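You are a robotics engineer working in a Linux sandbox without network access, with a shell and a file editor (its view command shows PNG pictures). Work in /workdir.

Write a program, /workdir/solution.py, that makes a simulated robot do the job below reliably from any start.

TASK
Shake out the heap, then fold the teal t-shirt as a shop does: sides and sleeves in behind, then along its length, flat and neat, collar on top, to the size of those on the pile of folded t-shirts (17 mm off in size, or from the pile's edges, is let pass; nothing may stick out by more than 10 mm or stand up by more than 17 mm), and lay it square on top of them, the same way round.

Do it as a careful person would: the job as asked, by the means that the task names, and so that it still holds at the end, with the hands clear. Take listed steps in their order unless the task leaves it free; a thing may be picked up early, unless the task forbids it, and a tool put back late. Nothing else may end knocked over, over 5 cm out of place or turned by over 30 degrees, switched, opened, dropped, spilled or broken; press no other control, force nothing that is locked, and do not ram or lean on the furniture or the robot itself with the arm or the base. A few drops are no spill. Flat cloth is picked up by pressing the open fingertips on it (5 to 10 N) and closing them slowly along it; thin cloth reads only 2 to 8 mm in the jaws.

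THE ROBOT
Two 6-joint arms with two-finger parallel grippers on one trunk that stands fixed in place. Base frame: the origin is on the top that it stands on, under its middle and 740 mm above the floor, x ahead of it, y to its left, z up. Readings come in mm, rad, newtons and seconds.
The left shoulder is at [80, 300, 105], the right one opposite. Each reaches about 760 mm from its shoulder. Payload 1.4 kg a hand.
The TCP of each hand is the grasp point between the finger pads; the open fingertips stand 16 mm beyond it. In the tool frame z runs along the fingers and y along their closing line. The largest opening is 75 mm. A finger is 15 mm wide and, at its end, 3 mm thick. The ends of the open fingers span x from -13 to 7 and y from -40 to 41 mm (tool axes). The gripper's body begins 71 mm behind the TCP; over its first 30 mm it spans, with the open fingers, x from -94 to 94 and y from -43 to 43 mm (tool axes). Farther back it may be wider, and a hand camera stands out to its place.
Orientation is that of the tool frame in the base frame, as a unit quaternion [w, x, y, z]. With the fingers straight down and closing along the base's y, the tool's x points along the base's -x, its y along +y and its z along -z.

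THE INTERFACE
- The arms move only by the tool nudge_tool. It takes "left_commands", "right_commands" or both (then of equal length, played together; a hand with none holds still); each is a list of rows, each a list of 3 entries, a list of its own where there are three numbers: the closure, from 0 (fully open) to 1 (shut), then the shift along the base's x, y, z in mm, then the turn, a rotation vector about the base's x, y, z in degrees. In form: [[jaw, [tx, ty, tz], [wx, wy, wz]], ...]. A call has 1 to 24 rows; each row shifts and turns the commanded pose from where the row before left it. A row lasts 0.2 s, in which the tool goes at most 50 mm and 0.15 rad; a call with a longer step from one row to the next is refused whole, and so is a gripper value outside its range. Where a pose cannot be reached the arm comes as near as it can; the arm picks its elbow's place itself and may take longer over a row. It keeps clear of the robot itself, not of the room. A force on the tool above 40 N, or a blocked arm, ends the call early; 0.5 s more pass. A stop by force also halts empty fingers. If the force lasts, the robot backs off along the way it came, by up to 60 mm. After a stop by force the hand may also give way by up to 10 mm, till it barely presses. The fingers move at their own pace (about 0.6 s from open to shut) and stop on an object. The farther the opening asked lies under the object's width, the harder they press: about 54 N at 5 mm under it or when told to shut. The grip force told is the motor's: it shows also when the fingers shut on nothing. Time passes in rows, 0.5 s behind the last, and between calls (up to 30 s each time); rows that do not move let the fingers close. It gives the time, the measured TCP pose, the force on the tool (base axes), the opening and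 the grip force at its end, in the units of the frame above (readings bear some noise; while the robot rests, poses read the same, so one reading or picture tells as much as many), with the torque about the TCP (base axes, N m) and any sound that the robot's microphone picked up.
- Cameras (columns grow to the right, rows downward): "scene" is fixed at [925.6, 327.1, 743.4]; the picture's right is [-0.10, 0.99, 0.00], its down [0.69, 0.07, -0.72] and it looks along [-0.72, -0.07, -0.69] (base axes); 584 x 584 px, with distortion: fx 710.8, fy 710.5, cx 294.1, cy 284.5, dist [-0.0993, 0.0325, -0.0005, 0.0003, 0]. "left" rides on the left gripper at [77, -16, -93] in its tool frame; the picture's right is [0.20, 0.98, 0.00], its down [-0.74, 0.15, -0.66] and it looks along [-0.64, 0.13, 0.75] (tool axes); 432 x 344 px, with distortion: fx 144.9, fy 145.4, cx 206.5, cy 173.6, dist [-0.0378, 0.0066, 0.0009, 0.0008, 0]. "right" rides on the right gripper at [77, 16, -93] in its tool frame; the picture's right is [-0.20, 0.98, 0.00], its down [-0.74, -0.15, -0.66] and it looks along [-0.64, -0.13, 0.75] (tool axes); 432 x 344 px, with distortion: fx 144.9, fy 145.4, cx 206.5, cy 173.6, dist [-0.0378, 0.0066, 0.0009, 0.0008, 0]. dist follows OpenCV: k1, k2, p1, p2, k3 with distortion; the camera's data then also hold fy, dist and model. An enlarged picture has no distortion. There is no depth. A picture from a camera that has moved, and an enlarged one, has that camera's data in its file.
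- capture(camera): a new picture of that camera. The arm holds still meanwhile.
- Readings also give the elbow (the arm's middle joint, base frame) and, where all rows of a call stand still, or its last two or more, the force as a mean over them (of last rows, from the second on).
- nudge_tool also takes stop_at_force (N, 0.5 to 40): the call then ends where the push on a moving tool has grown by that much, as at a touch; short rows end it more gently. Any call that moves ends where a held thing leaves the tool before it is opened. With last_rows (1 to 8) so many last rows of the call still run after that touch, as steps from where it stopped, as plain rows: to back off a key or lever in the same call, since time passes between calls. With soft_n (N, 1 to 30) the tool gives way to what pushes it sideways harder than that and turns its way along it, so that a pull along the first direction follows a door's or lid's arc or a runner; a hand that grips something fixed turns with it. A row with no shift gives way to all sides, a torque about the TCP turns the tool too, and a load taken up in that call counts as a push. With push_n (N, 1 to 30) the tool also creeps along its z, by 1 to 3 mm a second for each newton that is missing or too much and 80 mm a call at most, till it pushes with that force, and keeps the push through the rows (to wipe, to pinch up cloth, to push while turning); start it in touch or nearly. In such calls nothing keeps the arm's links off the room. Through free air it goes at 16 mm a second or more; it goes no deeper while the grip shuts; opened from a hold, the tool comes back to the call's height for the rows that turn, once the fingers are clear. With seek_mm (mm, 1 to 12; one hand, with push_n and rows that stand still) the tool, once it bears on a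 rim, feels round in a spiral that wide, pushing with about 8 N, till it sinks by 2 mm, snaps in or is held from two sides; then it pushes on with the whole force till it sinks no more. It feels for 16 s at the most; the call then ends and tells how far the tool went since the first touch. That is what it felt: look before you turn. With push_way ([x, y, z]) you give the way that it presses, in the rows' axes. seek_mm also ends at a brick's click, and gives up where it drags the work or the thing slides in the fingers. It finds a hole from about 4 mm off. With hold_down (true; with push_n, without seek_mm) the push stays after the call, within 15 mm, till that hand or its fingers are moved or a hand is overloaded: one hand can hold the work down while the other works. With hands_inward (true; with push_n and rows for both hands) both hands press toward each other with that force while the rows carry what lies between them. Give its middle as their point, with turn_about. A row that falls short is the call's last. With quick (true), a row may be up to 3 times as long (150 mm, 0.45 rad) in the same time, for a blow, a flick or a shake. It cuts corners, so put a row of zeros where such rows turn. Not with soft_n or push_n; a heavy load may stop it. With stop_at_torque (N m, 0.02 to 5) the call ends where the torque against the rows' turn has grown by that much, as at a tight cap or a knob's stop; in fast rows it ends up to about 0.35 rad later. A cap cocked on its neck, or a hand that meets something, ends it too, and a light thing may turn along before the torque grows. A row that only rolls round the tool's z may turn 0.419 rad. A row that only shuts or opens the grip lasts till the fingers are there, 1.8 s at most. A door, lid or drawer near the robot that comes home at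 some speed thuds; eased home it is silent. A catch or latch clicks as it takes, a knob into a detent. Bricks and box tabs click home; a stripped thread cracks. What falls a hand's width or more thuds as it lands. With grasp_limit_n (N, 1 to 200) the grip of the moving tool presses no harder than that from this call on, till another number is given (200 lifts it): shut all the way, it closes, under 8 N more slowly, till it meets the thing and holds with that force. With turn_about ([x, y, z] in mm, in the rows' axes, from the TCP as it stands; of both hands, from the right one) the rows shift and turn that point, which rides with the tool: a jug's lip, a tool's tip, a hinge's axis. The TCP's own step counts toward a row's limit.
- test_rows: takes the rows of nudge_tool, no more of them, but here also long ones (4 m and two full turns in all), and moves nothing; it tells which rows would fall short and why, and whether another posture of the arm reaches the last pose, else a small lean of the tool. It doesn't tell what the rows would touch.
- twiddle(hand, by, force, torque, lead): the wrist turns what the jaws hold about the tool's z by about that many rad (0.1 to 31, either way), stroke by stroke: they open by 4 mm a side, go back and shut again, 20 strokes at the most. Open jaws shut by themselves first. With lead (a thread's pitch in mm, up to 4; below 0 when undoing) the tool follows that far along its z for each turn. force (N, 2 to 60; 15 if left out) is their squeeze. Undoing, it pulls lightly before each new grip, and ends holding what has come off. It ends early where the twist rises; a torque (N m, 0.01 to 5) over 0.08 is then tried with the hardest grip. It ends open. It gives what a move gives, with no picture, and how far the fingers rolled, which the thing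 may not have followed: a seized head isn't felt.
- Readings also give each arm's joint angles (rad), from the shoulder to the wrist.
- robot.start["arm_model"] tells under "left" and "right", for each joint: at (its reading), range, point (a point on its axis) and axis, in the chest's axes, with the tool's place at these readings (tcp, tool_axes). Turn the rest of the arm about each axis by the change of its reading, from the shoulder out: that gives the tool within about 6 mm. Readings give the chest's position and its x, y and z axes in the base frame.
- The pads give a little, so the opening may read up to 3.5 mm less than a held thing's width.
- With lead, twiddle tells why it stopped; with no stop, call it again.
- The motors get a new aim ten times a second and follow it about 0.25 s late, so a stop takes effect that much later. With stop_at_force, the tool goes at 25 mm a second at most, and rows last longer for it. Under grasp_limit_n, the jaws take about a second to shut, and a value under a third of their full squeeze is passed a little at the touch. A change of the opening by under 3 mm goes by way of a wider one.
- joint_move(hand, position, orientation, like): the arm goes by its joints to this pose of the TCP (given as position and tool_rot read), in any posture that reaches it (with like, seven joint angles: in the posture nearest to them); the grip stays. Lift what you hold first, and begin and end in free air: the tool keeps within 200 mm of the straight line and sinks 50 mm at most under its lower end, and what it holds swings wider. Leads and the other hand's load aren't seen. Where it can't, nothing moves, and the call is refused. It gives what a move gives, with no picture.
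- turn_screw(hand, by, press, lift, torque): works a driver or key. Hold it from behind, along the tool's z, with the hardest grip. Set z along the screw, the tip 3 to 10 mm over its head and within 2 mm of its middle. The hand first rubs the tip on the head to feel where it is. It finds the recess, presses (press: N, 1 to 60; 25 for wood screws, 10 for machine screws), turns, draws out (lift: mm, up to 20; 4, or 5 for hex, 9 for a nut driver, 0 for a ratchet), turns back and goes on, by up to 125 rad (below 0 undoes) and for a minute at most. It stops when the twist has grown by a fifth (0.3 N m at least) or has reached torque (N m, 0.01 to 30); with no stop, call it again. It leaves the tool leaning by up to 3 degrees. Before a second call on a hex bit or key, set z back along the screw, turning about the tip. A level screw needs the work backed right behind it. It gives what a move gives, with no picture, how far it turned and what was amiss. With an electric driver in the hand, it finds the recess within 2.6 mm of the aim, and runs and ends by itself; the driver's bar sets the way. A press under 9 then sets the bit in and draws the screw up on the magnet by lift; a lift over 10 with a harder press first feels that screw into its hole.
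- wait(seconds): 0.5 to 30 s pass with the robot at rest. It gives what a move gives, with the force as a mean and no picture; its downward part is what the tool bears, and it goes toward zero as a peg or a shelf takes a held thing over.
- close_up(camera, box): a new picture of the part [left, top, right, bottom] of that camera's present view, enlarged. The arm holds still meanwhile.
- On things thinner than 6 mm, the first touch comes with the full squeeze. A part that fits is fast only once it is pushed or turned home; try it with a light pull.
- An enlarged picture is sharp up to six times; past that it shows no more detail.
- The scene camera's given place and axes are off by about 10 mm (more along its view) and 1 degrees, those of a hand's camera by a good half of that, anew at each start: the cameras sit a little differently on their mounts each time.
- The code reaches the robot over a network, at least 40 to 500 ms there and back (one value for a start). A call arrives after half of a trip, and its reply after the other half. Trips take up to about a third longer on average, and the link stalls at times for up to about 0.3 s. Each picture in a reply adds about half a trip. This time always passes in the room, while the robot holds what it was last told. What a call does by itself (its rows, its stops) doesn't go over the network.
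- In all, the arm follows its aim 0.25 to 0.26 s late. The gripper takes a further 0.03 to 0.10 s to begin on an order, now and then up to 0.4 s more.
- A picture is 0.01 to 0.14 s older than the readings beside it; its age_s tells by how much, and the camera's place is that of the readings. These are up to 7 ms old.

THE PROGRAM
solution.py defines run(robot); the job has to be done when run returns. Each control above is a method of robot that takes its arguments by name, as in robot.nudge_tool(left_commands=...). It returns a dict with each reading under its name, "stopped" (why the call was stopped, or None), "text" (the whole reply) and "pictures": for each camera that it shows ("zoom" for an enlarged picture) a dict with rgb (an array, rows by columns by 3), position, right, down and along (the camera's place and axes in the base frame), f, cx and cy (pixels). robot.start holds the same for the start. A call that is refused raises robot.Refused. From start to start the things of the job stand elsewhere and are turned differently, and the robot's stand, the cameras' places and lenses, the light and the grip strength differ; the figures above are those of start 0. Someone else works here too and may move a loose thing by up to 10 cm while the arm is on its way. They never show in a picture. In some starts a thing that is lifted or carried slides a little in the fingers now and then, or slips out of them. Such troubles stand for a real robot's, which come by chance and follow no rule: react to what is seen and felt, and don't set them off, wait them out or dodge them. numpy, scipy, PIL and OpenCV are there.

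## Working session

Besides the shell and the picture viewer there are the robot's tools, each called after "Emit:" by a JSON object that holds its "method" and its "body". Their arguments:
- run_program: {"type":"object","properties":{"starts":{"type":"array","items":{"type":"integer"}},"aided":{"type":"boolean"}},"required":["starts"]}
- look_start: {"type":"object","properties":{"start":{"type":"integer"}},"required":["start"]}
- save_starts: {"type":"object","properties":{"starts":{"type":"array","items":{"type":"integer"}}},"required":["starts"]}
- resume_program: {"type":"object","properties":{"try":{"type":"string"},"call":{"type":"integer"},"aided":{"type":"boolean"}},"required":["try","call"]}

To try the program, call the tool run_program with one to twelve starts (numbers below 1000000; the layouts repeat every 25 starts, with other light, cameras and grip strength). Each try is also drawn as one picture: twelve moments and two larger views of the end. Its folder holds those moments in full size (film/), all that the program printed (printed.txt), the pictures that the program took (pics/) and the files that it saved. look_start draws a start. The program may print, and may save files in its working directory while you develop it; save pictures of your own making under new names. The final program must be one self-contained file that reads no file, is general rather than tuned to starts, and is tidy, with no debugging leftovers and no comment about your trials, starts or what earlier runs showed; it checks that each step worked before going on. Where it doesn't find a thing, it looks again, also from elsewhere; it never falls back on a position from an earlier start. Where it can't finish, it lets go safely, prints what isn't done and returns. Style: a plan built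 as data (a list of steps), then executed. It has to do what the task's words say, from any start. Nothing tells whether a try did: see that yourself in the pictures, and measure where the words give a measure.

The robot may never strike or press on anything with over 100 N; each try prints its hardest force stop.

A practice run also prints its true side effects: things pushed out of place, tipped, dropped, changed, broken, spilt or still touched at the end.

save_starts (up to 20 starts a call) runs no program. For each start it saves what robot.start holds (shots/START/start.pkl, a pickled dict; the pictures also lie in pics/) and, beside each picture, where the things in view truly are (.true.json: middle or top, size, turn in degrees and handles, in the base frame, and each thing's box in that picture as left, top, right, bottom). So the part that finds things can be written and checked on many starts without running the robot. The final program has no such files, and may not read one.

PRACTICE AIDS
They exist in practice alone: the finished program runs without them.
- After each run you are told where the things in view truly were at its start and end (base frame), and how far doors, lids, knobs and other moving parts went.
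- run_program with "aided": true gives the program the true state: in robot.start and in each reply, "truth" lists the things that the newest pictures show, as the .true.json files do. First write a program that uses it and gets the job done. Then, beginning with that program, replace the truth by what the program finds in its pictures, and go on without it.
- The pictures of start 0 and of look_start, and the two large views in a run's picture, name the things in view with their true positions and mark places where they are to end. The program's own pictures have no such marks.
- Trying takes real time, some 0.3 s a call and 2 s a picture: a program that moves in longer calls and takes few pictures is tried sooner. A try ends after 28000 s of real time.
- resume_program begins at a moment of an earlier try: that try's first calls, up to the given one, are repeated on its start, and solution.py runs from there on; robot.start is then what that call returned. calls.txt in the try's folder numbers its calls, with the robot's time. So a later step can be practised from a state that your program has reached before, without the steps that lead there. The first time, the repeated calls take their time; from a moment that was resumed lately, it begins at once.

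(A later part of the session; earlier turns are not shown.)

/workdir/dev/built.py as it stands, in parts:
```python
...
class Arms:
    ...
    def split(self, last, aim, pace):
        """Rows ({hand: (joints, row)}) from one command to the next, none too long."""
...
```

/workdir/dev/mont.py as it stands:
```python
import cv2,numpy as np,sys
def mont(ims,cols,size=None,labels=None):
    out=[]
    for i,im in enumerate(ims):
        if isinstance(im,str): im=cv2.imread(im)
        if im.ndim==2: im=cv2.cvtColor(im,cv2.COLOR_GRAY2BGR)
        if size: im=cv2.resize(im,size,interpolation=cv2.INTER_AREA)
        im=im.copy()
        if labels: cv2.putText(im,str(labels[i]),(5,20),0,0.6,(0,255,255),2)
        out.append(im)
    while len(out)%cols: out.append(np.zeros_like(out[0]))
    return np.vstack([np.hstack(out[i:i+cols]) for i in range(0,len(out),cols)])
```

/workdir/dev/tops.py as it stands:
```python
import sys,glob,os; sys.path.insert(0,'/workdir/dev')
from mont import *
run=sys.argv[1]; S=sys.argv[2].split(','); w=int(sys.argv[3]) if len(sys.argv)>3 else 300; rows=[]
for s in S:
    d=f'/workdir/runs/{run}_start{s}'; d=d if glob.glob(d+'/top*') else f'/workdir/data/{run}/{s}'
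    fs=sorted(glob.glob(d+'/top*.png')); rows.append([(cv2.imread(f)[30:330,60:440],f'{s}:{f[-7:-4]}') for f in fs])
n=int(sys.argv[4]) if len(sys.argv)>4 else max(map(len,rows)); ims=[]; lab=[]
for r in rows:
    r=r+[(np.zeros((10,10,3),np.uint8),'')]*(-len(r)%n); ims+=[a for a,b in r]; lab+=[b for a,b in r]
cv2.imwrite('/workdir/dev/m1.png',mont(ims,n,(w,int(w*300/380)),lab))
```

Emit:
{"method": "run_program", "body": {"starts": [2,5,9,11,13,14,15,16,18,19,22,23], "aided": true}}

```text
start 2: the program ran to its end; ended at 340 s after 169 calls; force stops 0; side effects: none; picture: runs/050_start2/film.png
truly, at the start (base frame, mm): teal t-shirt middle [490.0, 146.0, 32.0], its own corners (two of the hem, then the upper outer ends) [[430.0, 198.0, 1.0], [488.0, 154.0, 1.0], [455.0, 42.0, 1.0], [505.0, 239.0, 1.0]], the middle of its top edge [533.0, 71.0, 5.0], 20% lying open; folded orange t-shirt middle [259.0, -157.0, 31.0], turned 23.0 degrees; folded blue t-shirt middle [250.0, -153.0, 10.0], turned 20.0 degrees; lid middle [212.0, 622.0, 126.0], turned 45.0 degrees; pickle crock middle [212.0, 622.0, 61.0], turned 45.0 degrees; stone mortar middle [99.0, 523.0, 45.0], turned 45.0 degrees
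truly, at the end (base frame, mm): teal t-shirt middle [437.0, 74.0, 8.0], its own corners (two of the hem, then the upper outer ends) [[473.0, 319.0, 2.0], [655.0, 170.0, 14.0], [490.0, -73.0, 28.0], [217.0, 142.0, 1.0]], the middle of its top edge [329.0, -61.0, 26.0], 78% lying open; folded orange t-shirt middle [259.0, -157.0, 31.0], turned 23.0 degrees; folded blue t-shirt middle [250.0, -153.0, 10.0], turned 20.0 degrees
string the heap out
shake it out by two corners
shake it out by two corners
lay it flat from its hem
lay it flat from its hem
lay it flat from its hem
Not done: the teal shirt is not neatly folded on the pile.

start 5: the program ran to its end; ended at 368 s after 164 calls; force stops 0; side effects: none; picture: runs/050_start5/film.png
truly, at the start (base frame, mm): teal t-shirt middle [490.0, 146.0, 32.0], its own corners (two of the hem, then the upper outer ends) [[430.0, 198.0, 1.0], [488.0, 154.0, 1.0], [455.0, 42.0, 1.0], [505.0, 239.0, 1.0]], the middle of its top edge [533.0, 71.0, 5.0], 20% lying open; folded orange t-shirt middle [270.0, -171.0, 31.0], turned 56.0 degrees; folded blue t-shirt middle [253.0, -172.0, 10.0], turned 53.0 degrees; lid middle [212.0, 622.0, 126.0], turned 45.0 degrees; pickle crock middle [212.0, 622.0, 61.0], turned 45.0 degrees; stone mortar middle [99.0, 523.0, 45.0], turned 45.0 degrees
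truly, at the end (base frame, mm): teal t-shirt middle [286.0, -180.0, 59.0], its own corners (two of the hem, then the upper outer ends) [[189.0, -143.0, 63.0], [273.0, -85.0, 60.0], [264.0, -126.0, 58.0], [255.0, -158.0, 55.0]], the middle of its top edge [198.0, -125.0, 53.0], 28% lying open; folded orange t-shirt middle [270.0, -171.0, 31.0], turned 56.0 degrees; folded blue t-shirt middle [253.0, -172.0, 10.0], turned 53.0 degrees
string the heap out
shake it out by two corners
lay it flat from its hem
fold the first side in behind
fold the second side in behind
fold it along its length onto the pile
The teal shirt lies folded on the pile.

start 9: the program ran to its end; ended at 389 s after 175 calls; force stops 0; side effects: none; picture: runs/050_start9/film.png
truly, at the start (base frame, mm): teal t-shirt middle [490.0, 146.0, 32.0], its own corners (two of the hem, then the upper outer ends) [[430.0, 198.0, 1.0], [488.0, 154.0, 1.0], [455.0, 42.0, 1.0], [505.0, 239.0, 1.0]], the middle of its top edge [533.0, 71.0, 5.0], 20% lying open; folded orange t-shirt middle [204.0, -88.0, 31.0], turned 55.0 degrees; folded blue t-shirt middle [188.0, -89.0, 10.0], turned 52.0 degrees; lid middle [212.0, 622.0, 126.0], turned 45.0 degrees; pickle crock middle [212.0, 622.0, 61.0], turned 45.0 degrees; stone mortar middle [99.0, 523.0, 45.0], turned 45.0 degrees
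truly, at the end (base frame, mm): teal t-shirt middle [221.0, -99.0, 57.0], its own corners (two of the hem, then the upper outer ends) [[85.0, -98.0, 54.0], [167.0, 7.0, 51.0], [218.0, -45.0, 59.0], [225.0, -45.0, 52.0]], the middle of its top edge [133.0, -44.0, 52.0], 26% lying open; folded orange t-shirt middle [204.0, -88.0, 31.0], turned 55.0 degrees; folded blue t-shirt middle [188.0, -89.0, 10.0], turned 52.0 degrees
string the heap out
shake it out by two corners
lay it flat from its hem
fold the first side in behind
fold the second side in behind
fold it along its length onto the pile
The teal shirt lies folded on the pile.

start 11: the program ran to its end; ended at 414 s after 187 calls; force stops 0; side effects: none; picture: runs/050_start11/film.png
truly, at the start (base frame, mm): teal t-shirt middle [472.0, 137.0, 32.0], its own corners (two of the hem, then the upper outer ends) [[531.0, 84.0, 1.0], [474.0, 129.0, 1.0], [507.0, 241.0, 1.0], [457.0, 44.0, 1.0]], the middle of its top edge [429.0, 212.0, 5.0], 21% lying open; folded orange t-shirt middle [262.0, -156.0, 31.0], turned 39.0 degrees; folded blue t-shirt middle [257.0, -147.0, 10.0], turned 37.0 degrees; lid middle [212.0, 622.0, 126.0], turned 45.0 degrees; pickle crock middle [212.0, 622.0, 61.0], turned 45.0 degrees; stone mortar middle [99.0, 523.0, 45.0], turned 45.0 degrees
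truly, at the end (base frame, mm): teal t-shirt middle [376.0, 129.0, 5.0], its own corners (two of the hem, then the upper outer ends) [[501.0, -117.0, 2.0], [640.0, 140.0, 2.0], [390.0, 291.0, 6.0], [214.0, 49.0, 1.0]], the middle of its top edge [205.0, 230.0, 2.0], 92% lying open; folded orange t-shirt middle [262.0, -156.0, 31.0], turned 39.0 degrees; folded blue t-shirt middle [257.0, -147.0, 10.0], turned 37.0 degrees
string the heap out
shake it out by two corners
shake it out by two corners
lay it flat from its hem
fold the first side in behind
trouble: an arm fell short
fold the first side in behind
trouble: an arm fell short
fold the first side in behind
trouble: an arm fell short
Not done: the teal shirt is not neatly folded on the pile.

start 13: the program ran to its end; ended at 396 s after 186 calls; force stops 0; side effects: none; picture: runs/050_start13/film.png
truly, at the start (base frame, mm): teal t-shirt middle [472.0, 137.0, 32.0], its own corners (two of the hem, then the upper outer ends) [[531.0, 84.0, 1.0], [474.0, 129.0, 1.0], [507.0, 241.0, 1.0], [457.0, 44.0, 1.0]], the middle of its top edge [429.0, 212.0, 5.0], 21% lying open; folded orange t-shirt middle [253.0, -120.0, 31.0], turned 73.0 degrees; folded blue t-shirt middle [245.0, -119.0, 10.0], turned 71.0 degrees; lid middle [212.0, 622.0, 126.0], turned 45.0 degrees; pickle crock middle [212.0, 622.0, 61.0], turned 45.0 degrees; stone mortar middle [99.0, 523.0, 45.0], turned 45.0 degrees
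truly, at the end (base frame, mm): teal t-shirt middle [399.0, 137.0, 5.0], its own corners (two of the hem, then the upper outer ends) [[527.0, -108.0, 2.0], [654.0, 179.0, 5.0], [404.0, 336.0, 1.0], [247.0, 47.0, 1.0]], the middle of its top edge [223.0, 232.0, 2.0], 92% lying open; folded orange t-shirt middle [253.0, -120.0, 31.0], turned 73.0 degrees; folded blue t-shirt middle [245.0, -119.0, 10.0], turned 71.0 degrees
string the heap out
shake it out by two corners
shake it out by two corners
lay it flat from its hem
fold the first side in behind
trouble: an arm fell short
fold the first side in behind
trouble: an arm fell short
fold the first side in behind
trouble: an arm fell short
Not done: the teal shirt is not neatly folded on the pile.

start 14: the program ran to its end; ended at 554 s after 321 calls; force stops 0; side effects: none; picture: runs/050_start14/film.png
truly, at the start (base frame, mm): teal t-shirt middle [490.0, 146.0, 32.0], its own corners (two of the hem, then the upper outer ends) [[430.0, 198.0, 1.0], [488.0, 154.0, 1.0], [455.0, 42.0, 1.0], [505.0, 239.0, 1.0]], the middle of its top edge [533.0, 71.0, 5.0], 20% lying open; folded orange t-shirt middle [250.0, -169.0, 31.0], turned 60.0 degrees; folded blue t-shirt middle [235.0, -171.0, 10.0], turned 57.0 degrees; lid middle [212.0, 622.0, 126.0], turned 45.0 degrees; pickle crock middle [212.0, 622.0, 61.0], turned 45.0 degrees; stone mortar middle [99.0, 523.0, 45.0], turned 45.0 degrees
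truly, at the end (base frame, mm): teal t-shirt middle [376.0, 112.0, 6.0], its own corners (two of the hem, then the upper outer ends) [[502.0, -119.0, 2.0], [644.0, 134.0, 13.0], [373.0, 272.0, 1.0], [215.0, 56.0, 1.0]], the middle of its top edge [203.0, 209.0, 2.0], 88% lying open; folded orange t-shirt middle [250.0, -169.0, 31.0], turned 60.0 degrees; folded blue t-shirt middle [235.0, -171.0, 10.0], turned 57.0 degrees
string the heap out
shake it out by two corners
lay it flat from its hem
fold the first side in behind
trouble: an arm fell short
fold the first side in behind
trouble: an arm fell short
fold the first side in behind
trouble: an arm fell short
string the heap out
shake it out by two corners
shake it out by two corners
lay it flat from its hem
fold the first side in behind
trouble: an arm fell short
fold the first side in behind
trouble: an arm fell short
fold the first side in behind
trouble: an arm fell short
Not done: the teal shirt is not neatly folded on the pile.

start 15: the program ran to its end; ended at 343 s after 174 calls; force stops 0; side effects: none; picture: runs/050_start15/film.png
truly, at the start (base frame, mm): teal t-shirt middle [490.0, 146.0, 32.0], its own corners (two of the hem, then the upper outer ends) [[430.0, 198.0, 1.0], [488.0, 154.0, 1.0], [455.0, 42.0, 1.0], [505.0, 239.0, 1.0]], the middle of its top edge [533.0, 71.0, 5.0], 20% lying open; folded orange t-shirt middle [222.0, -110.0, 31.0], turned 21.0 degrees; folded blue t-shirt middle [212.0, -107.0, 10.0], turned 19.0 degrees; lid middle [212.0, 622.0, 126.0], turned 45.0 degrees; pickle crock middle [212.0, 622.0, 61.0], turned 45.0 degrees; stone mortar middle [99.0, 523.0, 45.0], turned 45.0 degrees
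truly, at the end (base frame, mm): teal t-shirt middle [235.0, -135.0, 56.0], its own corners (two of the hem, then the upper outer ends) [[157.0, -61.0, 51.0], [303.0, -62.0, 40.0], [259.0, -69.0, 49.0], [213.0, -107.0, 54.0]], the middle of its top edge [181.0, -31.0, 43.0], 31% lying open; folded orange t-shirt middle [222.0, -110.0, 31.0], turned 21.0 degrees; folded blue t-shirt middle [212.0, -107.0, 10.0], turned 19.0 degrees
string the heap out
shake it out by two corners
lay it flat from its hem
fold the first side in behind
fold the second side in behind
fold it along its length onto the pile
The teal shirt lies folded on the pile.

start 16: the program ran to its end; ended at 323 s after 177 calls; force stops 0; side effects: none; picture: runs/050_start16/film.png
truly, at the start (base frame, mm): teal t-shirt middle [490.0, 146.0, 32.0], its own corners (two of the hem, then the upper outer ends) [[430.0, 198.0, 1.0], [488.0, 154.0, 1.0], [455.0, 42.0, 1.0], [505.0, 239.0, 1.0]], the middle of its top edge [533.0, 71.0, 5.0], 20% lying open; folded orange t-shirt middle [219.0, -107.0, 31.0], turned 38.0 degrees; folded blue t-shirt middle [215.0, -98.0, 10.0], turned 36.0 degrees; lid middle [212.0, 622.0, 126.0], turned 45.0 degrees; pickle crock middle [212.0, 622.0, 61.0], turned 45.0 degrees; stone mortar middle [99.0, 523.0, 45.0], turned 45.0 degrees
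truly, at the end (base frame, mm): teal t-shirt middle [366.0, 309.0, 22.0], its own corners (two of the hem, then the upper outer ends) [[432.0, 437.0, 33.0], [397.0, 401.0, 1.0], [433.0, 233.0, 1.0], [417.0, 160.0, 1.0]], the middle of its top edge [341.0, 261.0, 2.0], 29% lying open; folded orange t-shirt middle [219.0, -107.0, 31.0], turned 38.0 degrees; lid middle [212.0, 622.0, 126.0], turned 45.0 degrees; folded blue t-shirt middle [215.0, -98.0, 10.0], turned 36.0 degrees
string the heap out
shake it out by two corners
shake it out by two corners
lay it flat from its hem
string the heap out
string the heap out
Not done: the teal shirt is not neatly folded on the pile.

start 18: the program ran to its end; ended at 303 s after 185 calls; force stops 0; side effects: none; picture: runs/050_start18/film.png
truly, at the start (base frame, mm): teal t-shirt middle [490.0, 146.0, 32.0], its own corners (two of the hem, then the upper outer ends) [[430.0, 198.0, 1.0], [488.0, 154.0, 1.0], [455.0, 42.0, 1.0], [505.0, 239.0, 1.0]], the middle of its top edge [533.0, 71.0, 5.0], 20% lying open; folded orange t-shirt middle [226.0, -106.0, 31.0], turned 45.0 degrees; folded blue t-shirt middle [217.0, -101.0, 10.0], turned 43.0 degrees; lid middle [212.0, 622.0, 126.0], turned 45.0 degrees; pickle crock middle [212.0, 622.0, 61.0], turned 45.0 degrees; stone mortar middle [99.0, 523.0, 45.0], turned 45.0 degrees
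truly, at the end (base frame, mm): teal t-shirt middle [385.0, 53.0, 9.0], its own corners (two of the hem, then the upper outer ends) [[490.0, -146.0, 9.0], [574.0, -77.0, 2.0], [382.0, 201.0, 8.0], [317.0, 75.0, 1.0]], the middle of its top edge [253.0, 200.0, 2.0], 51% lying open; folded orange t-shirt middle [226.0, -106.0, 31.0], turned 45.0 degrees; folded blue t-shirt middle [217.0, -101.0, 10.0], turned 43.0 degrees
string the heap out
shake it out by two corners
lay it flat from its hem
fold the first side in behind
fold the second side in behind
fold it along its length onto the pile
trouble: the pile is not in sight
fold it along its length onto the pile
trouble: the pile is not in sight
fold it along its length onto the pile
trouble: the pile is not in sight
Not done: the teal shirt is not neatly folded on the pile.

start 19: the program ran to its end; ended at 567 s after 280 calls; force stops 0; side effects: none; picture: runs/050_start19/film.png
truly, at the start (base frame, mm): teal t-shirt middle [490.0, 146.0, 32.0], its own corners (two of the hem, then the upper outer ends) [[430.0, 198.0, 1.0], [488.0, 154.0, 1.0], [455.0, 42.0, 1.0], [505.0, 239.0, 1.0]], the middle of its top edge [533.0, 71.0, 5.0], 20% lying open; folded orange t-shirt middle [258.0, -188.0, 31.0], turned 56.0 degrees; folded blue t-shirt middle [242.0, -189.0, 10.0], turned 53.0 degrees; lid middle [212.0, 622.0, 126.0], turned 45.0 degrees; pickle crock middle [212.0, 622.0, 61.0], turned 45.0 degrees; stone mortar middle [99.0, 523.0, 45.0], turned 45.0 degrees
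truly, at the end (base frame, mm): teal t-shirt middle [378.0, 64.0, 6.0], its own corners (two of the hem, then the upper outer ends) [[497.0, -129.0, 2.0], [629.0, -5.0, 3.0], [453.0, 245.0, 1.0], [305.0, 140.0, 4.0]], the middle of its top edge [218.0, 188.0, 2.0], 74% lying open; folded orange t-shirt middle [258.0, -188.0, 31.0], turned 56.0 degrees; folded blue t-shirt middle [242.0, -189.0, 10.0], turned 53.0 degrees
string the heap out
shake it out by two corners
lay it flat from its hem
fold the first side in behind
trouble: an arm fell short
fold the first side in behind
trouble: an arm fell short
fold the first side in behind
trouble: an arm fell short
string the heap out
shake it out by two corners
shake it out by two corners
lay it flat from its hem
fold the first side in behind
trouble: an arm fell short
Not done: the teal shirt is not neatly folded on the pile.

start 22: the program ran to its end; ended at 325 s after 162 calls; force stops 0; side effects: none; picture: runs/050_start22/film.png
truly, at the start (base frame, mm): teal t-shirt middle [490.0, 146.0, 32.0], its own corners (two of the hem, then the upper outer ends) [[430.0, 198.0, 1.0], [488.0, 154.0, 1.0], [455.0, 42.0, 1.0], [505.0, 239.0, 1.0]], the middle of its top edge [533.0, 71.0, 5.0], 20% lying open; folded orange t-shirt middle [245.0, -135.0, 31.0], turned 32.0 degrees; folded blue t-shirt middle [239.0, -127.0, 10.0], turned 29.0 degrees; lid middle [212.0, 622.0, 126.0], turned 45.0 degrees; pickle crock middle [212.0, 622.0, 61.0], turned 45.0 degrees; stone mortar middle [99.0, 523.0, 45.0], turned 45.0 degrees
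truly, at the end (base frame, mm): teal t-shirt middle [435.0, 215.0, 28.0], its own corners (two of the hem, then the upper outer ends) [[332.0, 276.0, 20.0], [480.0, 226.0, 61.0], [502.0, 255.0, 4.0], [420.0, 220.0, 1.0]], the middle of its top edge [417.0, 203.0, 2.0], 19% lying open; folded orange t-shirt middle [245.0, -135.0, 31.0], turned 32.0 degrees; folded blue t-shirt middle [239.0, -127.0, 10.0], turned 29.0 degrees
string the heap out
shake it out by two corners
shake it out by two corners
lay it flat from its hem
trouble: stopped in row 24 (right hand): the arm was blocked; the commanded pose is now the measured one
string the heap out
trouble: cloth hangs on a finger
Not done: the teal shirt is not neatly folded on the pile.

start 23: the program ran to its end; ended at 375 s after 201 calls; force stops 0; side effects: none; picture: runs/050_start23/film.png
truly, at the start (base frame, mm): teal t-shirt middle [472.0, 137.0, 32.0], its own corners (two of the hem, then the upper outer ends) [[531.0, 84.0, 1.0], [474.0, 129.0, 1.0], [507.0, 241.0, 1.0], [457.0, 44.0, 1.0]], the middle of its top edge [429.0, 212.0, 5.0], 21% lying open; folded orange t-shirt middle [251.0, -115.0, 31.0], turned 77.0 degrees; folded blue t-shirt middle [243.0, -115.0, 10.0], turned 74.0 degrees; lid middle [212.0, 622.0, 126.0], turned 45.0 degrees; pickle crock middle [212.0, 622.0, 61.0], turned 45.0 degrees; stone mortar middle [99.0, 523.0, 45.0], turned 45.0 degrees
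truly, at the end (base frame, mm): teal t-shirt middle [404.0, 124.0, 5.0], its own corners (two of the hem, then the upper outer ends) [[505.0, -98.0, 2.0], [674.0, 147.0, 2.0], [411.0, 310.0, 4.0], [246.0, 52.0, 1.0]], the middle of its top edge [233.0, 223.0, 2.0], 91% lying open; folded orange t-shirt middle [251.0, -115.0, 31.0], turned 77.0 degrees; folded blue t-shirt middle [243.0, -115.0, 10.0], turned 74.0 degrees
string the heap out
shake it out by two corners
shake it out by two corners
trouble: the shirt is not in sight
lay it flat from its hem
fold the first side in behind
trouble: an arm fell short
fold the first side in behind
trouble: an arm fell short
fold the first side in behind
trouble: an arm fell short
Not done: the teal shirt is not neatly folded on the pile.
```

```bash
cd /workdir; for s in 2 5 9 11 13 14 15 16 18 19 22 23; do mkdir -p data/050/$s; cp runs/050_start$s/{log.txt,*.pkl,*.png,*.jpg,calls.txt} data/050/$s/ 2>/dev/null; cp -r runs/050_start$s/pics data/050/$s/; done; du -sh data/050; df -h /workdir | tail -1; for s in 5 9 15; do echo == $s; grep -v '^  [a-z_]*\.[a-z_]* t=\|hem?' data/050/$s/log.txt | cut -c1-250; done
```

```text
438M	data/050
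/dev/vda        252G  4.0G   78G   5% /
== 5
VARIANT {'hem_grip': 1, 'collar': -3, 'hem': 2, 'rise': 90, 'crease': 0, 'half': 48}
calibration 3417 1336 [ 1.6  0.8  0.2  0.6  1.6  0.1  0.  -1.6  1.4 -0.3  0.5  1.1  0.1  0.5 -0.3  0.4 -0.3 -1.6  0.3  1.2  0.5  0.3  0.4 -1.5] 1.5
Tue Dec 22 16:17:12 2026 pile 269,-172,0 147 215 173 36
SEEN k002 area 29584 mid 484,142 print None ('[[[430,198,1],[488,154,1],[455,42,1],[505,239,1]],[533,71,5]]', 0.2, 111.0)
OP string the heap out min 1
  place 460,400 70 cost 1
  stance 77 ['l yaw -36 tilt 30 lean -0']
SEEN k003 area 52928 mid 408,205 print 435,230 ('[[[313,82,2],[380,149,37],[456,396,20],[334,21,5]],[388,231,4]]', 0.37, 53.0)
OP shake it out by two corners min 9
  place 230,270 150 cost 84
  stance 36 ['l yaw 74 tilt 30 lean 0', 'r yaw 74 tilt 20 lean 0']
     gl004 [[[433,2,64],[607,248,81],[584,283,370],[386,-74,344]],[505,128,270]] 0.16 379.0
SEEN k005 area 106436 mid 335,219 print 253,272 ('[[[414,11,2],[563,281,2],[342,442,22],[118,94,1]],[272,271,1]]', 0.73, 38.0)
  flat? 315 -2,-5,2,1,-7,-3,15,25,21,12,-1,2,1,3,3,-1 -62,-2
  flat? 315 -2,-5,2,1,-7,-3,15,25,21,12,-1,2,1,3,3,-1 -62,-2
OP lay it flat from its hem min 16
  place 560,0 -30 cost 249
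  stance 181 ['l yaw -28 tilt 30 lean -0', 'r yaw -28 tilt 30 lean -0']
     gl006 [[[153,133,457],[277,309,467],[277,372,161],[207,52,146]],[186,198,65]] 0.16 483.0
SEEN k007 area 130528 mid 393,86 print 337,105 ('[[[532,-104,6],[657,113,2],[399,290,9],[247,-8,1]],[215,177,2]]', 0.88, 30.0)
  flat? 426 1,1,-1,0,-1,1,0,0,-1,-1,-8,-1,4,3,-1,-7 -156,3
OP fold the first side in behind min 22
  place 320,-30 228 cost 382
  stance 44 ['l yaw -25 tilt 30 lean 0', 'r yaw -25 tilt 30 lean -0']
     gl008 [[[656,28,288],[669,43,134],[444,260,55],[381,235,221]],[345,307,283]] 0.16 372.0
SEEN k009 area 105080 mid 391,59 print 321,67 ('[[[514,-132,3],[629,-12,10],[447,249,11],[311,113,1]],[216,167,2]]', 0.71, 30.0)
  sides? 203,173 139 -2,1,1,0,1,1,2,0,-1,-2,-5,1,1,1,-2,-1,-1 -432,2 -159,2
OP fold the second side in behind min 26
  stance 22 ['l yaw -41 tilt 5 lean 0', 'r yaw 145 tilt -32 lean 0']
     gl010 [[[515,-129,2],[556,-92,34],[347,168,9],[312,114,1]],[217,170,15]] 0.38 103.0
SEEN k011 area 77452 mid 377,31 print 328,75 ('[[[515,-129,2],[597,-37,2],[350,180,7],[314,114,1]],[228,177,2]]', 0.52, 25.0)
  sides? 210,178 138 1,2,2,2,2,2,2,0,0,-1,-3,1,3,2,2,0,-1,-1,0,1,0,2,1,2,1,-1,-3,-2 -431,4 -156,-2
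OP fold it along its length onto the pile min 29
  stance 97 ['l yaw 50 tilt -36 lean 0', 'r yaw 49 tilt 21 lean -0']
     [[[372,14,90],[452,63,90],[408,48,154],[391,24,167]],[361,44,104],[[469,46,101],[397,120,134],[282,43,133],[316,-39,272]]] 0.12 309.0
     gl013 [[[157,-115,90],[222,-65,84],[177,-80,151],[169,-103,165]],[140,-86,106]] 0.12 310.0
    ['l yaw 63 tilt -39 lean 5', 'r yaw 61 tilt 48 lean 34']
     gl014 [[[192,-143,64],[276,-87,62],[265,-127,59],[256,-158,56]],[201,-125,54]] 0.24 105.0
SEEN k015 area 38044 mid 278,-177 print 318,-210 ('[[[189,-143,63],[273,-85,60],[264,-126,58],[255,-158,55]],[198,-125,53]]', 0.28, 87.0)
RESULT back,right,front,left 14,25,-8,9 pile 213 176 36
     [[[189,-143,63],[273,-85,60],[264,-126,58],[255,-158,55]],[198,-125,53],[[308,-310,58],[403,-163,66],[263,-51,65],[154,-215,51]]] 0.28 87.0
END min 35
== 9
VARIANT {'hem_grip': 0, 'collar': -10, 'hem': 2, 'rise': 110, 'crease': 0, 'half': 48}
calibration 3122 1323 [ 3.3  0.5  0.4  2.  -0.  -0.4 -0.3  0.3  0.7 -0.4  0.6  0.2  1.7  0.8 -0.3 -1.4 -1.5 -0.2  0.4  0.6  1.5  0.2  0.7 -0.7] 1.3
Tue Dec 22 16:17:51 2026 pile 208,-82,0 149 214 172 40
SEEN k002 area 30060 mid 480,161 print None ('[[[430,198,1],[488,154,1],[455,42,1],[505,239,1]],[533,71,5]]', 0.2, 111.0)
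OP string the heap out min 1
  place 430,450 80 cost 3
  stance 77 ['l yaw -34 tilt 30 lean -0']
SEEN k003 area 59300 mid 390,260 print 378,272 ('[[[419,73,2],[361,198,10],[445,421,13],[342,57,2]],[390,296,2]]', 0.41, 57.0)
OP shake it out by two corners min 9
  place 230,310 150 cost 93
  stance 44 ['l yaw 75 tilt 30 lean 0', 'r yaw 75 tilt 18 lean 0']
     gl004 [[[417,18,104],[599,242,90],[600,295,370],[383,-56,358]],[518,139,278]] 0.16 386.0
SEEN k005 area 102704 mid 327,255 print 244,305 ('[[[386,39,2],[562,278,5],[359,467,15],[130,111,5]],[315,276,2]]', 0.69, 33.0)
  flat? 306 -2,-5,1,2,-9,-3,14,24,26,13,-2,3,2,5,2,-2 -57,-9
  flat? 306 -2,-5,1,2,-9,-3,14,24,26,13,-2,3,2,5,2,-2 -57,-9
OP lay it flat from its hem min 16
  place 570,60 -30 cost 266
  stance 86 ['l yaw 58 tilt 30 lean 0', 'r yaw 58 tilt 17 lean 0']
     gl006 [[[158,138,455],[323,374,440],[312,392,165],[145,129,140]],[194,255,59]] 0.16 463.0
SEEN k007 area 135828 mid 412,156 print 364,186 ('[[[515,-87,4],[682,155,3],[449,324,3],[251,47,1]],[257,256,2]]', 0.89, 35.0)
  flat? 415 0,-2,-1,-2,-1,1,0,2,3,1,-3,1,3,3,0,-3 -157,4
OP fold the first side in behind min 21
  place 310,10 222 cost 372
  stance 69 ['l yaw -31 tilt 4 lean 0', 'r yaw 149 tilt -15 lean -0']
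     gl008 [[[644,-2,331],[658,11,148],[463,245,76],[442,245,202]],[396,335,294]] 0.12 385.0
SEEN k009 area 106812 mid 397,86 print 320,103 ('[[[491,-142,5],[624,-21,13],[467,247,12],[353,161,1]],[238,202,2]]', 0.71, 30.0)
  sides? 217,219 133 -1,-1,-1,1,0,0,1,1,0,0,-1,-1,-1,1,-1,2,0 -435,2 -155,4
OP fold the second side in behind min 25
  stance 62 ['l yaw -47 tilt 5 lean 0', 'r yaw 146 tilt -32 lean 0']
     gl010 [[[491,-140,4],[541,-93,26],[349,173,10],[355,161,1]],[209,175,42]] 0.35 121.0
SEEN k011 area 72808 mid 378,54 print 328,106 ('[[[492,-141,4],[564,-78,2],[358,179,5],[359,163,1]],[246,206,2]]', 0.5, 28.0)
  sides? 224,220 133 -1,-1,-1,-1,-2,-1,0,1,2,2,1,-3,1,0,-1,0,-1,-1,-1,1,3,3,0,2,3,-5,-1,0 -433,3 -154,0
OP fold it along its length onto the pile min 28
  stance 151 ['l yaw 49 tilt -36 lean 0', 'r yaw 44 tilt 20 lean -0']
     [[[330,16,79],[425,79,92],[408,76,170],[414,66,191]],[354,46,111],[[444,21,114],[410,118,123],[281,68,128],[332,-29,103]]] 0.1 313.0
     gl013 [[[58,-49,79],[136,28,90],[118,22,171],[124,14,190]],[69,-12,118]] 0.1 309.0
    ['l yaw 61 tilt -41 lean 20', 'r yaw 68 tilt 43 lean 31']
     gl014 [[[85,-98,55],[167,7,51],[219,-45,59],[226,-45,52]],[133,-43,55]] 0.24 108.0
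SEEN k015 area 35780 mid 213,-92 print 253,-117 ('[[[85,-98,54],[167,7,51],[218,-45,59],[225,-45,52]],[133,-44,52]]', 0.26, 77.0)
RESULT back,right,front,left 14,3,-14,14 pile 214 173 40
     [[[85,-98,54],[167,7,51],[218,-45,59],[225,-45,52]],[133,-44,52],[[251,-219,69],[341,-89,61],[182,25,70],[77,-132,51]]] 0.26 77.0
END min 34
== 15
VARIANT {'hem_grip': 0, 'collar': 4, 'hem': 2, 'rise': 110, 'crease': 0, 'half': 60}
calibration 3481 1449 [-0.2  0.2 -0.7  0.6 -0.9  0.3  1.6  0.8 -0.7 -0.2 -0.2 -0.2  0.5  0.6 -0.4  0.5  0.3 -0.9  0.2  0.5  1.8 -0.3  0.2 -1. ] 1.5
Tue Dec 22 16:17:48 2026 pile 219,-111,0 113 215 176 28
SEEN k002 area 30188 mid 488,145 print None ('[[[430,198,1],[488,154,1],[455,42,1],[505,239,1]],[533,71,5]]', 0.2, 111.0)
OP string the heap out min 1
  place 410,460 80 cost 4
  stance 76 ['l yaw -35 tilt 30 lean -0']
SEEN k003 area 51048 mid 369,261 print 388,275 ('[[[370,114,2],[337,199,5],[399,447,12],[308,59,1]],[380,298,1]]', 0.35, 50.0)
OP shake it out by two corners min 9
  place 230,270 150 cost 84
  stance 35 ['l yaw 76 tilt 30 lean 0', 'r yaw 76 tilt 23 lean 0']
     gl004 [[[415,-9,73],[558,248,71],[586,283,372],[393,-78,348]],[520,122,267]] 0.17 382.0
SEEN k005 area 103144 mid 334,207 print 255,260 ('[[[404,7,3],[548,264,2],[337,431,23],[131,78,10]],[311,240,2]]', 0.7, 36.0)
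  flat? 305 1,-2,9,-2,-10,-5,24,27,22,11,-1,3,0,9,0,0 -57,-22
  flat? 305 1,-2,9,-2,-10,-5,24,27,22,11,-1,3,0,9,0,0 -57,-22
OP lay it flat from its hem min 15
  place 570,60 -30 cost 261
  stance 73 ['l yaw 62 tilt 30 lean 0', 'r yaw 62 tilt 23 lean 0']
     gl006 [[[152,144,447],[308,384,451],[290,418,156],[139,102,139]],[211,263,57]] 0.16 456.0
SEEN k007 area 133128 mid 412,155 print 365,185 ('[[[512,-72,2],[664,185,2],[428,350,9],[244,41,1]],[245,260,2]]', 0.89, 40.0)
  flat? 414 2,2,-4,0,-3,-1,-2,0,4,2,-1,4,4,3,1,-1 -156,-4
OP fold the first side in behind min 21
  place 320,0 222 cost 346
  stance 57 ['l yaw -29 tilt 17 lean 0', 'r yaw 150 tilt -15 lean -0']
     gl008 [[[646,16,317],[689,38,137],[491,277,43],[418,253,229]],[391,337,271]] 0.19 370.0
SEEN k009 area 109148 mid 406,82 print 340,102 ('[[[500,-130,3],[637,-5,10],[461,233,7],[315,149,1]],[244,209,2]]', 0.73, 30.0)
  sides? 232,217 133 0,0,1,0,0,1,1,0,-1,0,-2,0,1,0,0,0,-1 -433,3 -158,-1
OP fold the second side in behind min 24
  stance 113 ['l yaw -47 tilt -9 lean -0', 'r yaw 148 tilt -32 lean 0']
     gl010 [[[499,-128,2],[556,-71,24],[359,185,10],[318,149,1]],[233,197,30]] 0.37 120.0
SEEN k011 area 81044 mid 386,59 print 343,106 ('[[[499,-128,2],[587,-43,2],[385,198,4],[318,149,1]],[250,214,2]]', 0.55, 34.0)
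  sides? 237,220 132 1,1,1,0,-1,0,0,1,1,0,-1,3,4,7,-2,-2,-2,0,0,0,0,3,-1,1,-1,3,-1,-2 -432,2 -155,-1
OP fold it along its length onto the pile min 27
  stance 72 ['l yaw 46 tilt -26 lean -0', 'r yaw 42 tilt 24 lean -0']
     [[[369,23,92],[468,82,101],[444,62,134],[404,62,162]],[345,72,93],[[504,56,115],[447,130,273],[310,36,130],[320,-9,280]]] 0.13 303.0
     gl013 [[[132,-9,83],[255,23,99],[225,9,131],[162,15,150]],[137,28,87]] 0.13 295.0
    ['l yaw 43 tilt -26 lean -4', 'r yaw 7 tilt 22 lean -14']
     gl014 [[[159,-59,52],[302,-62,41],[259,-69,49],[213,-104,55]],[183,-26,43]] 0.27 97.0
SEEN k015 area 43196 mid 224,-125 print 236,-164 ('[[[157,-61,51],[303,-62,40],[259,-69,49],[213,-107,54]],[181,-31,43]]', 0.31, 85.0)
RESULT back,right,front,left 22,24,-10,19 pile 221 178 28
     [[[157,-61,51],[303,-62,40],[259,-69,49],[213,-107,54]],[181,-31,43],[[349,-189,67],[268,-6,57],[96,-79,53],[176,-253,52]]] 0.31 85.0
END min 32
```

```bash
cd /workdir/dev; python tops.py 050 5,9,15,18 250 7
```

```text
(no output)
```

View /workdir/dev/m1.png

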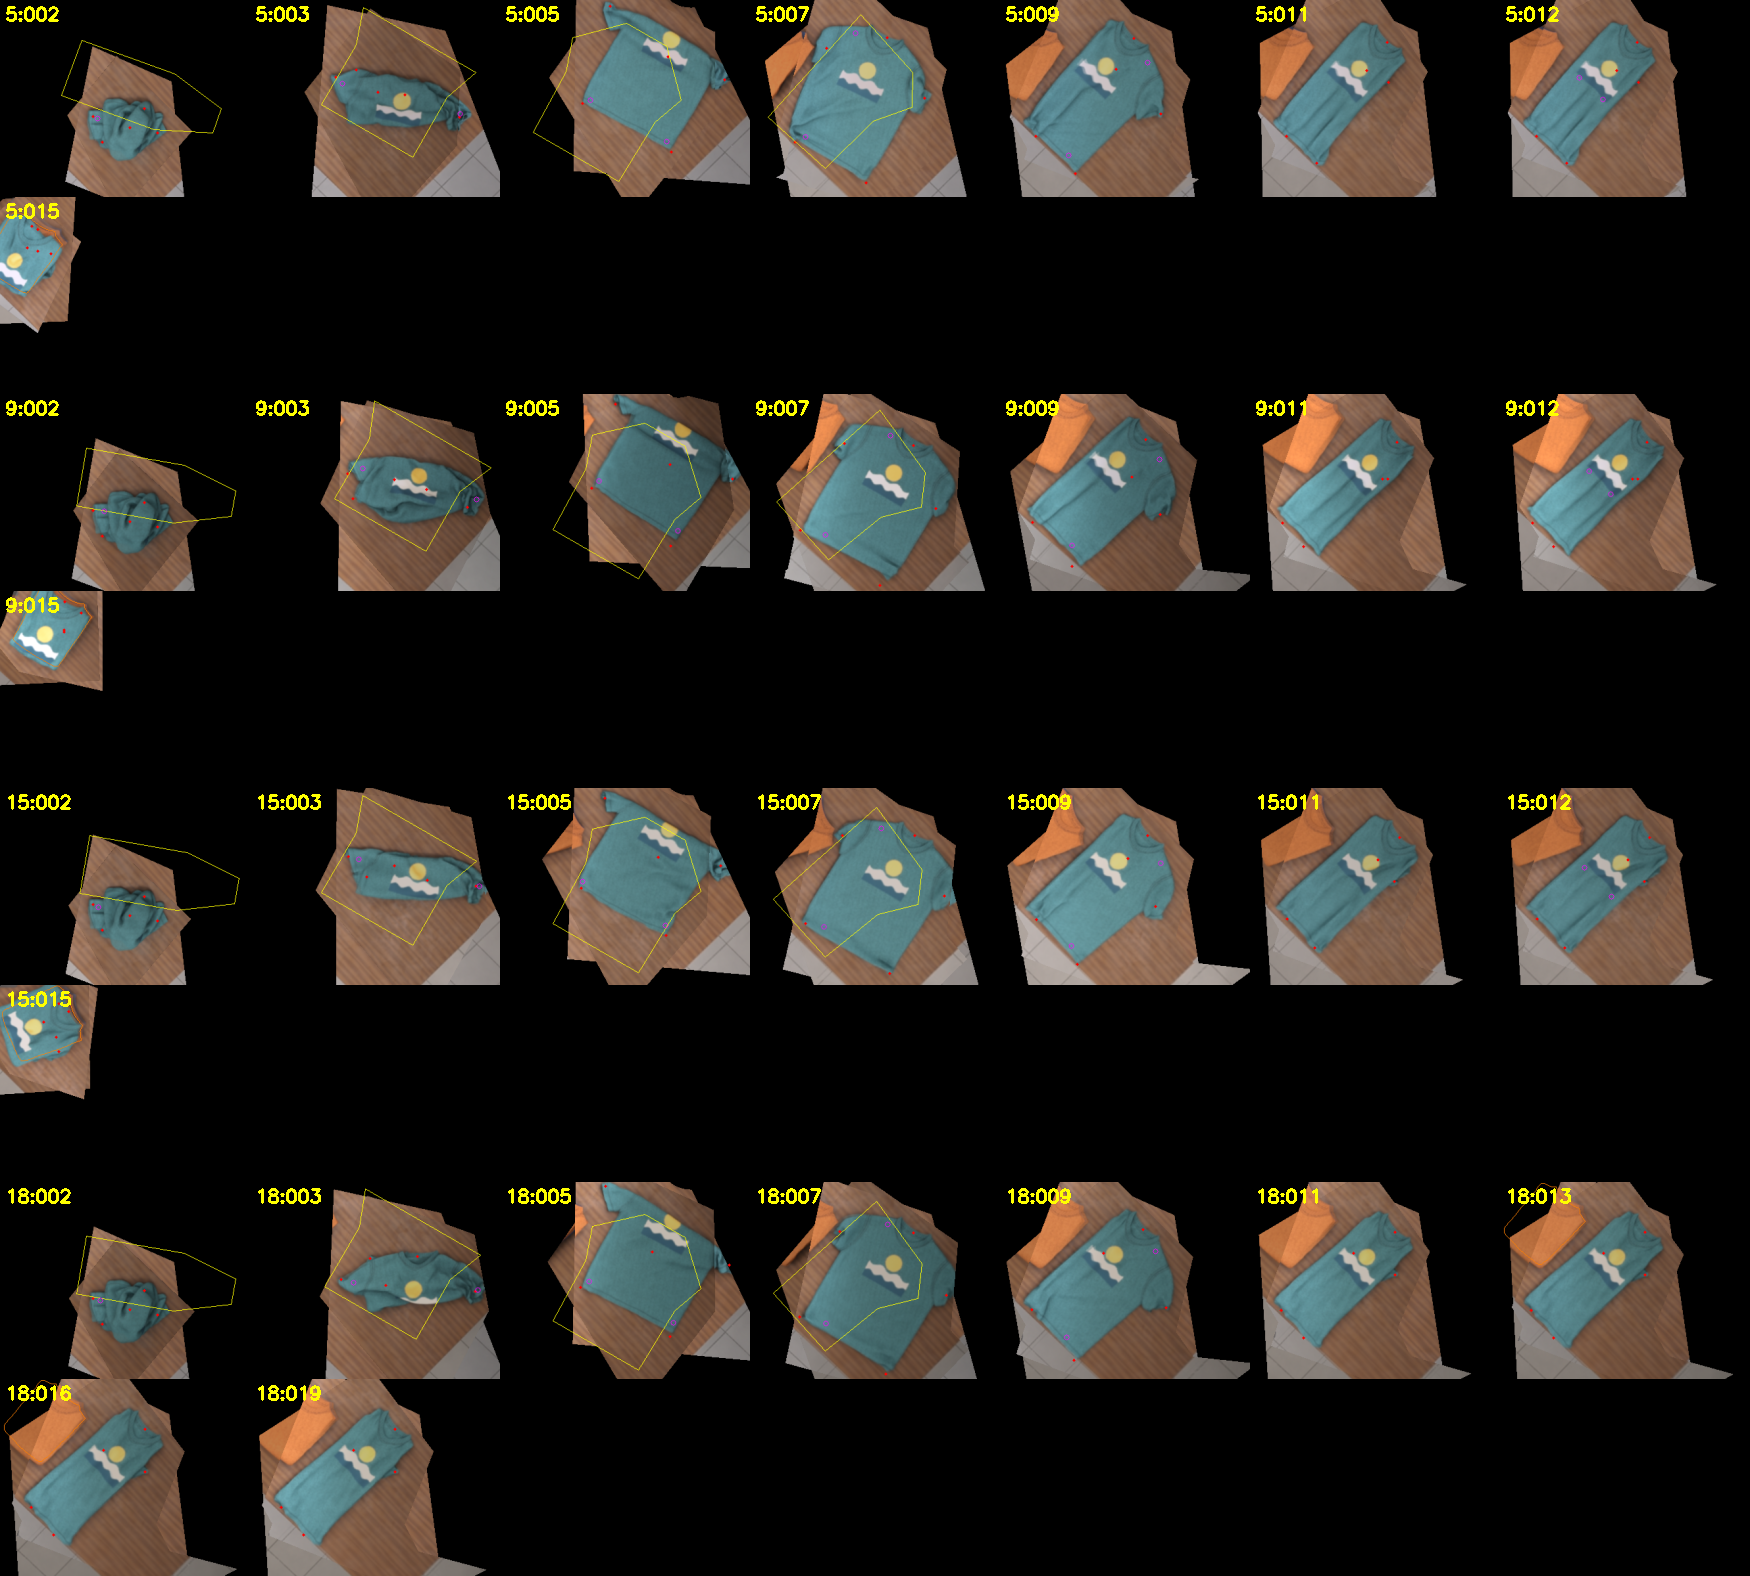

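```bash
cd /workdir; ls data/050/5/pics | tail -14; python - <<'E'
import sys,glob; sys.path.insert(0,'/workdir/dev')
from mont import *
ims=[];lab=[]
for s in (5,9,15):
    z=sorted(glob.glob(f'/workdir/data/050/{s}/pics/*zoom*.png'))
    for f in [z[-4],z[-3],z[-2],z[-1]]:
        im=cv2.imread(f); k=480/max(im.shape[:2]); im=cv2.resize(im,None,fx=k,fy=k,interpolation=cv2.INTER_AREA); ims.append(cv2.copyMakeBorder(im,0,480-im.shape[0],0,480-im.shape[1],0)); lab.append(f'{s} '+f.split('/')[-1])
cv2.imwrite('/workdir/dev/m1.png',mont(ims,4,None,lab))
E
```

```text
188_left.json
188_left.png
189_right.json
189_right.png
190_zoom.json
190_zoom.png
191_zoom.json
191_zoom.png
192_left.json
192_left.png
193_zoom.json
193_zoom.png
194_scene.json
194_scene.png
```

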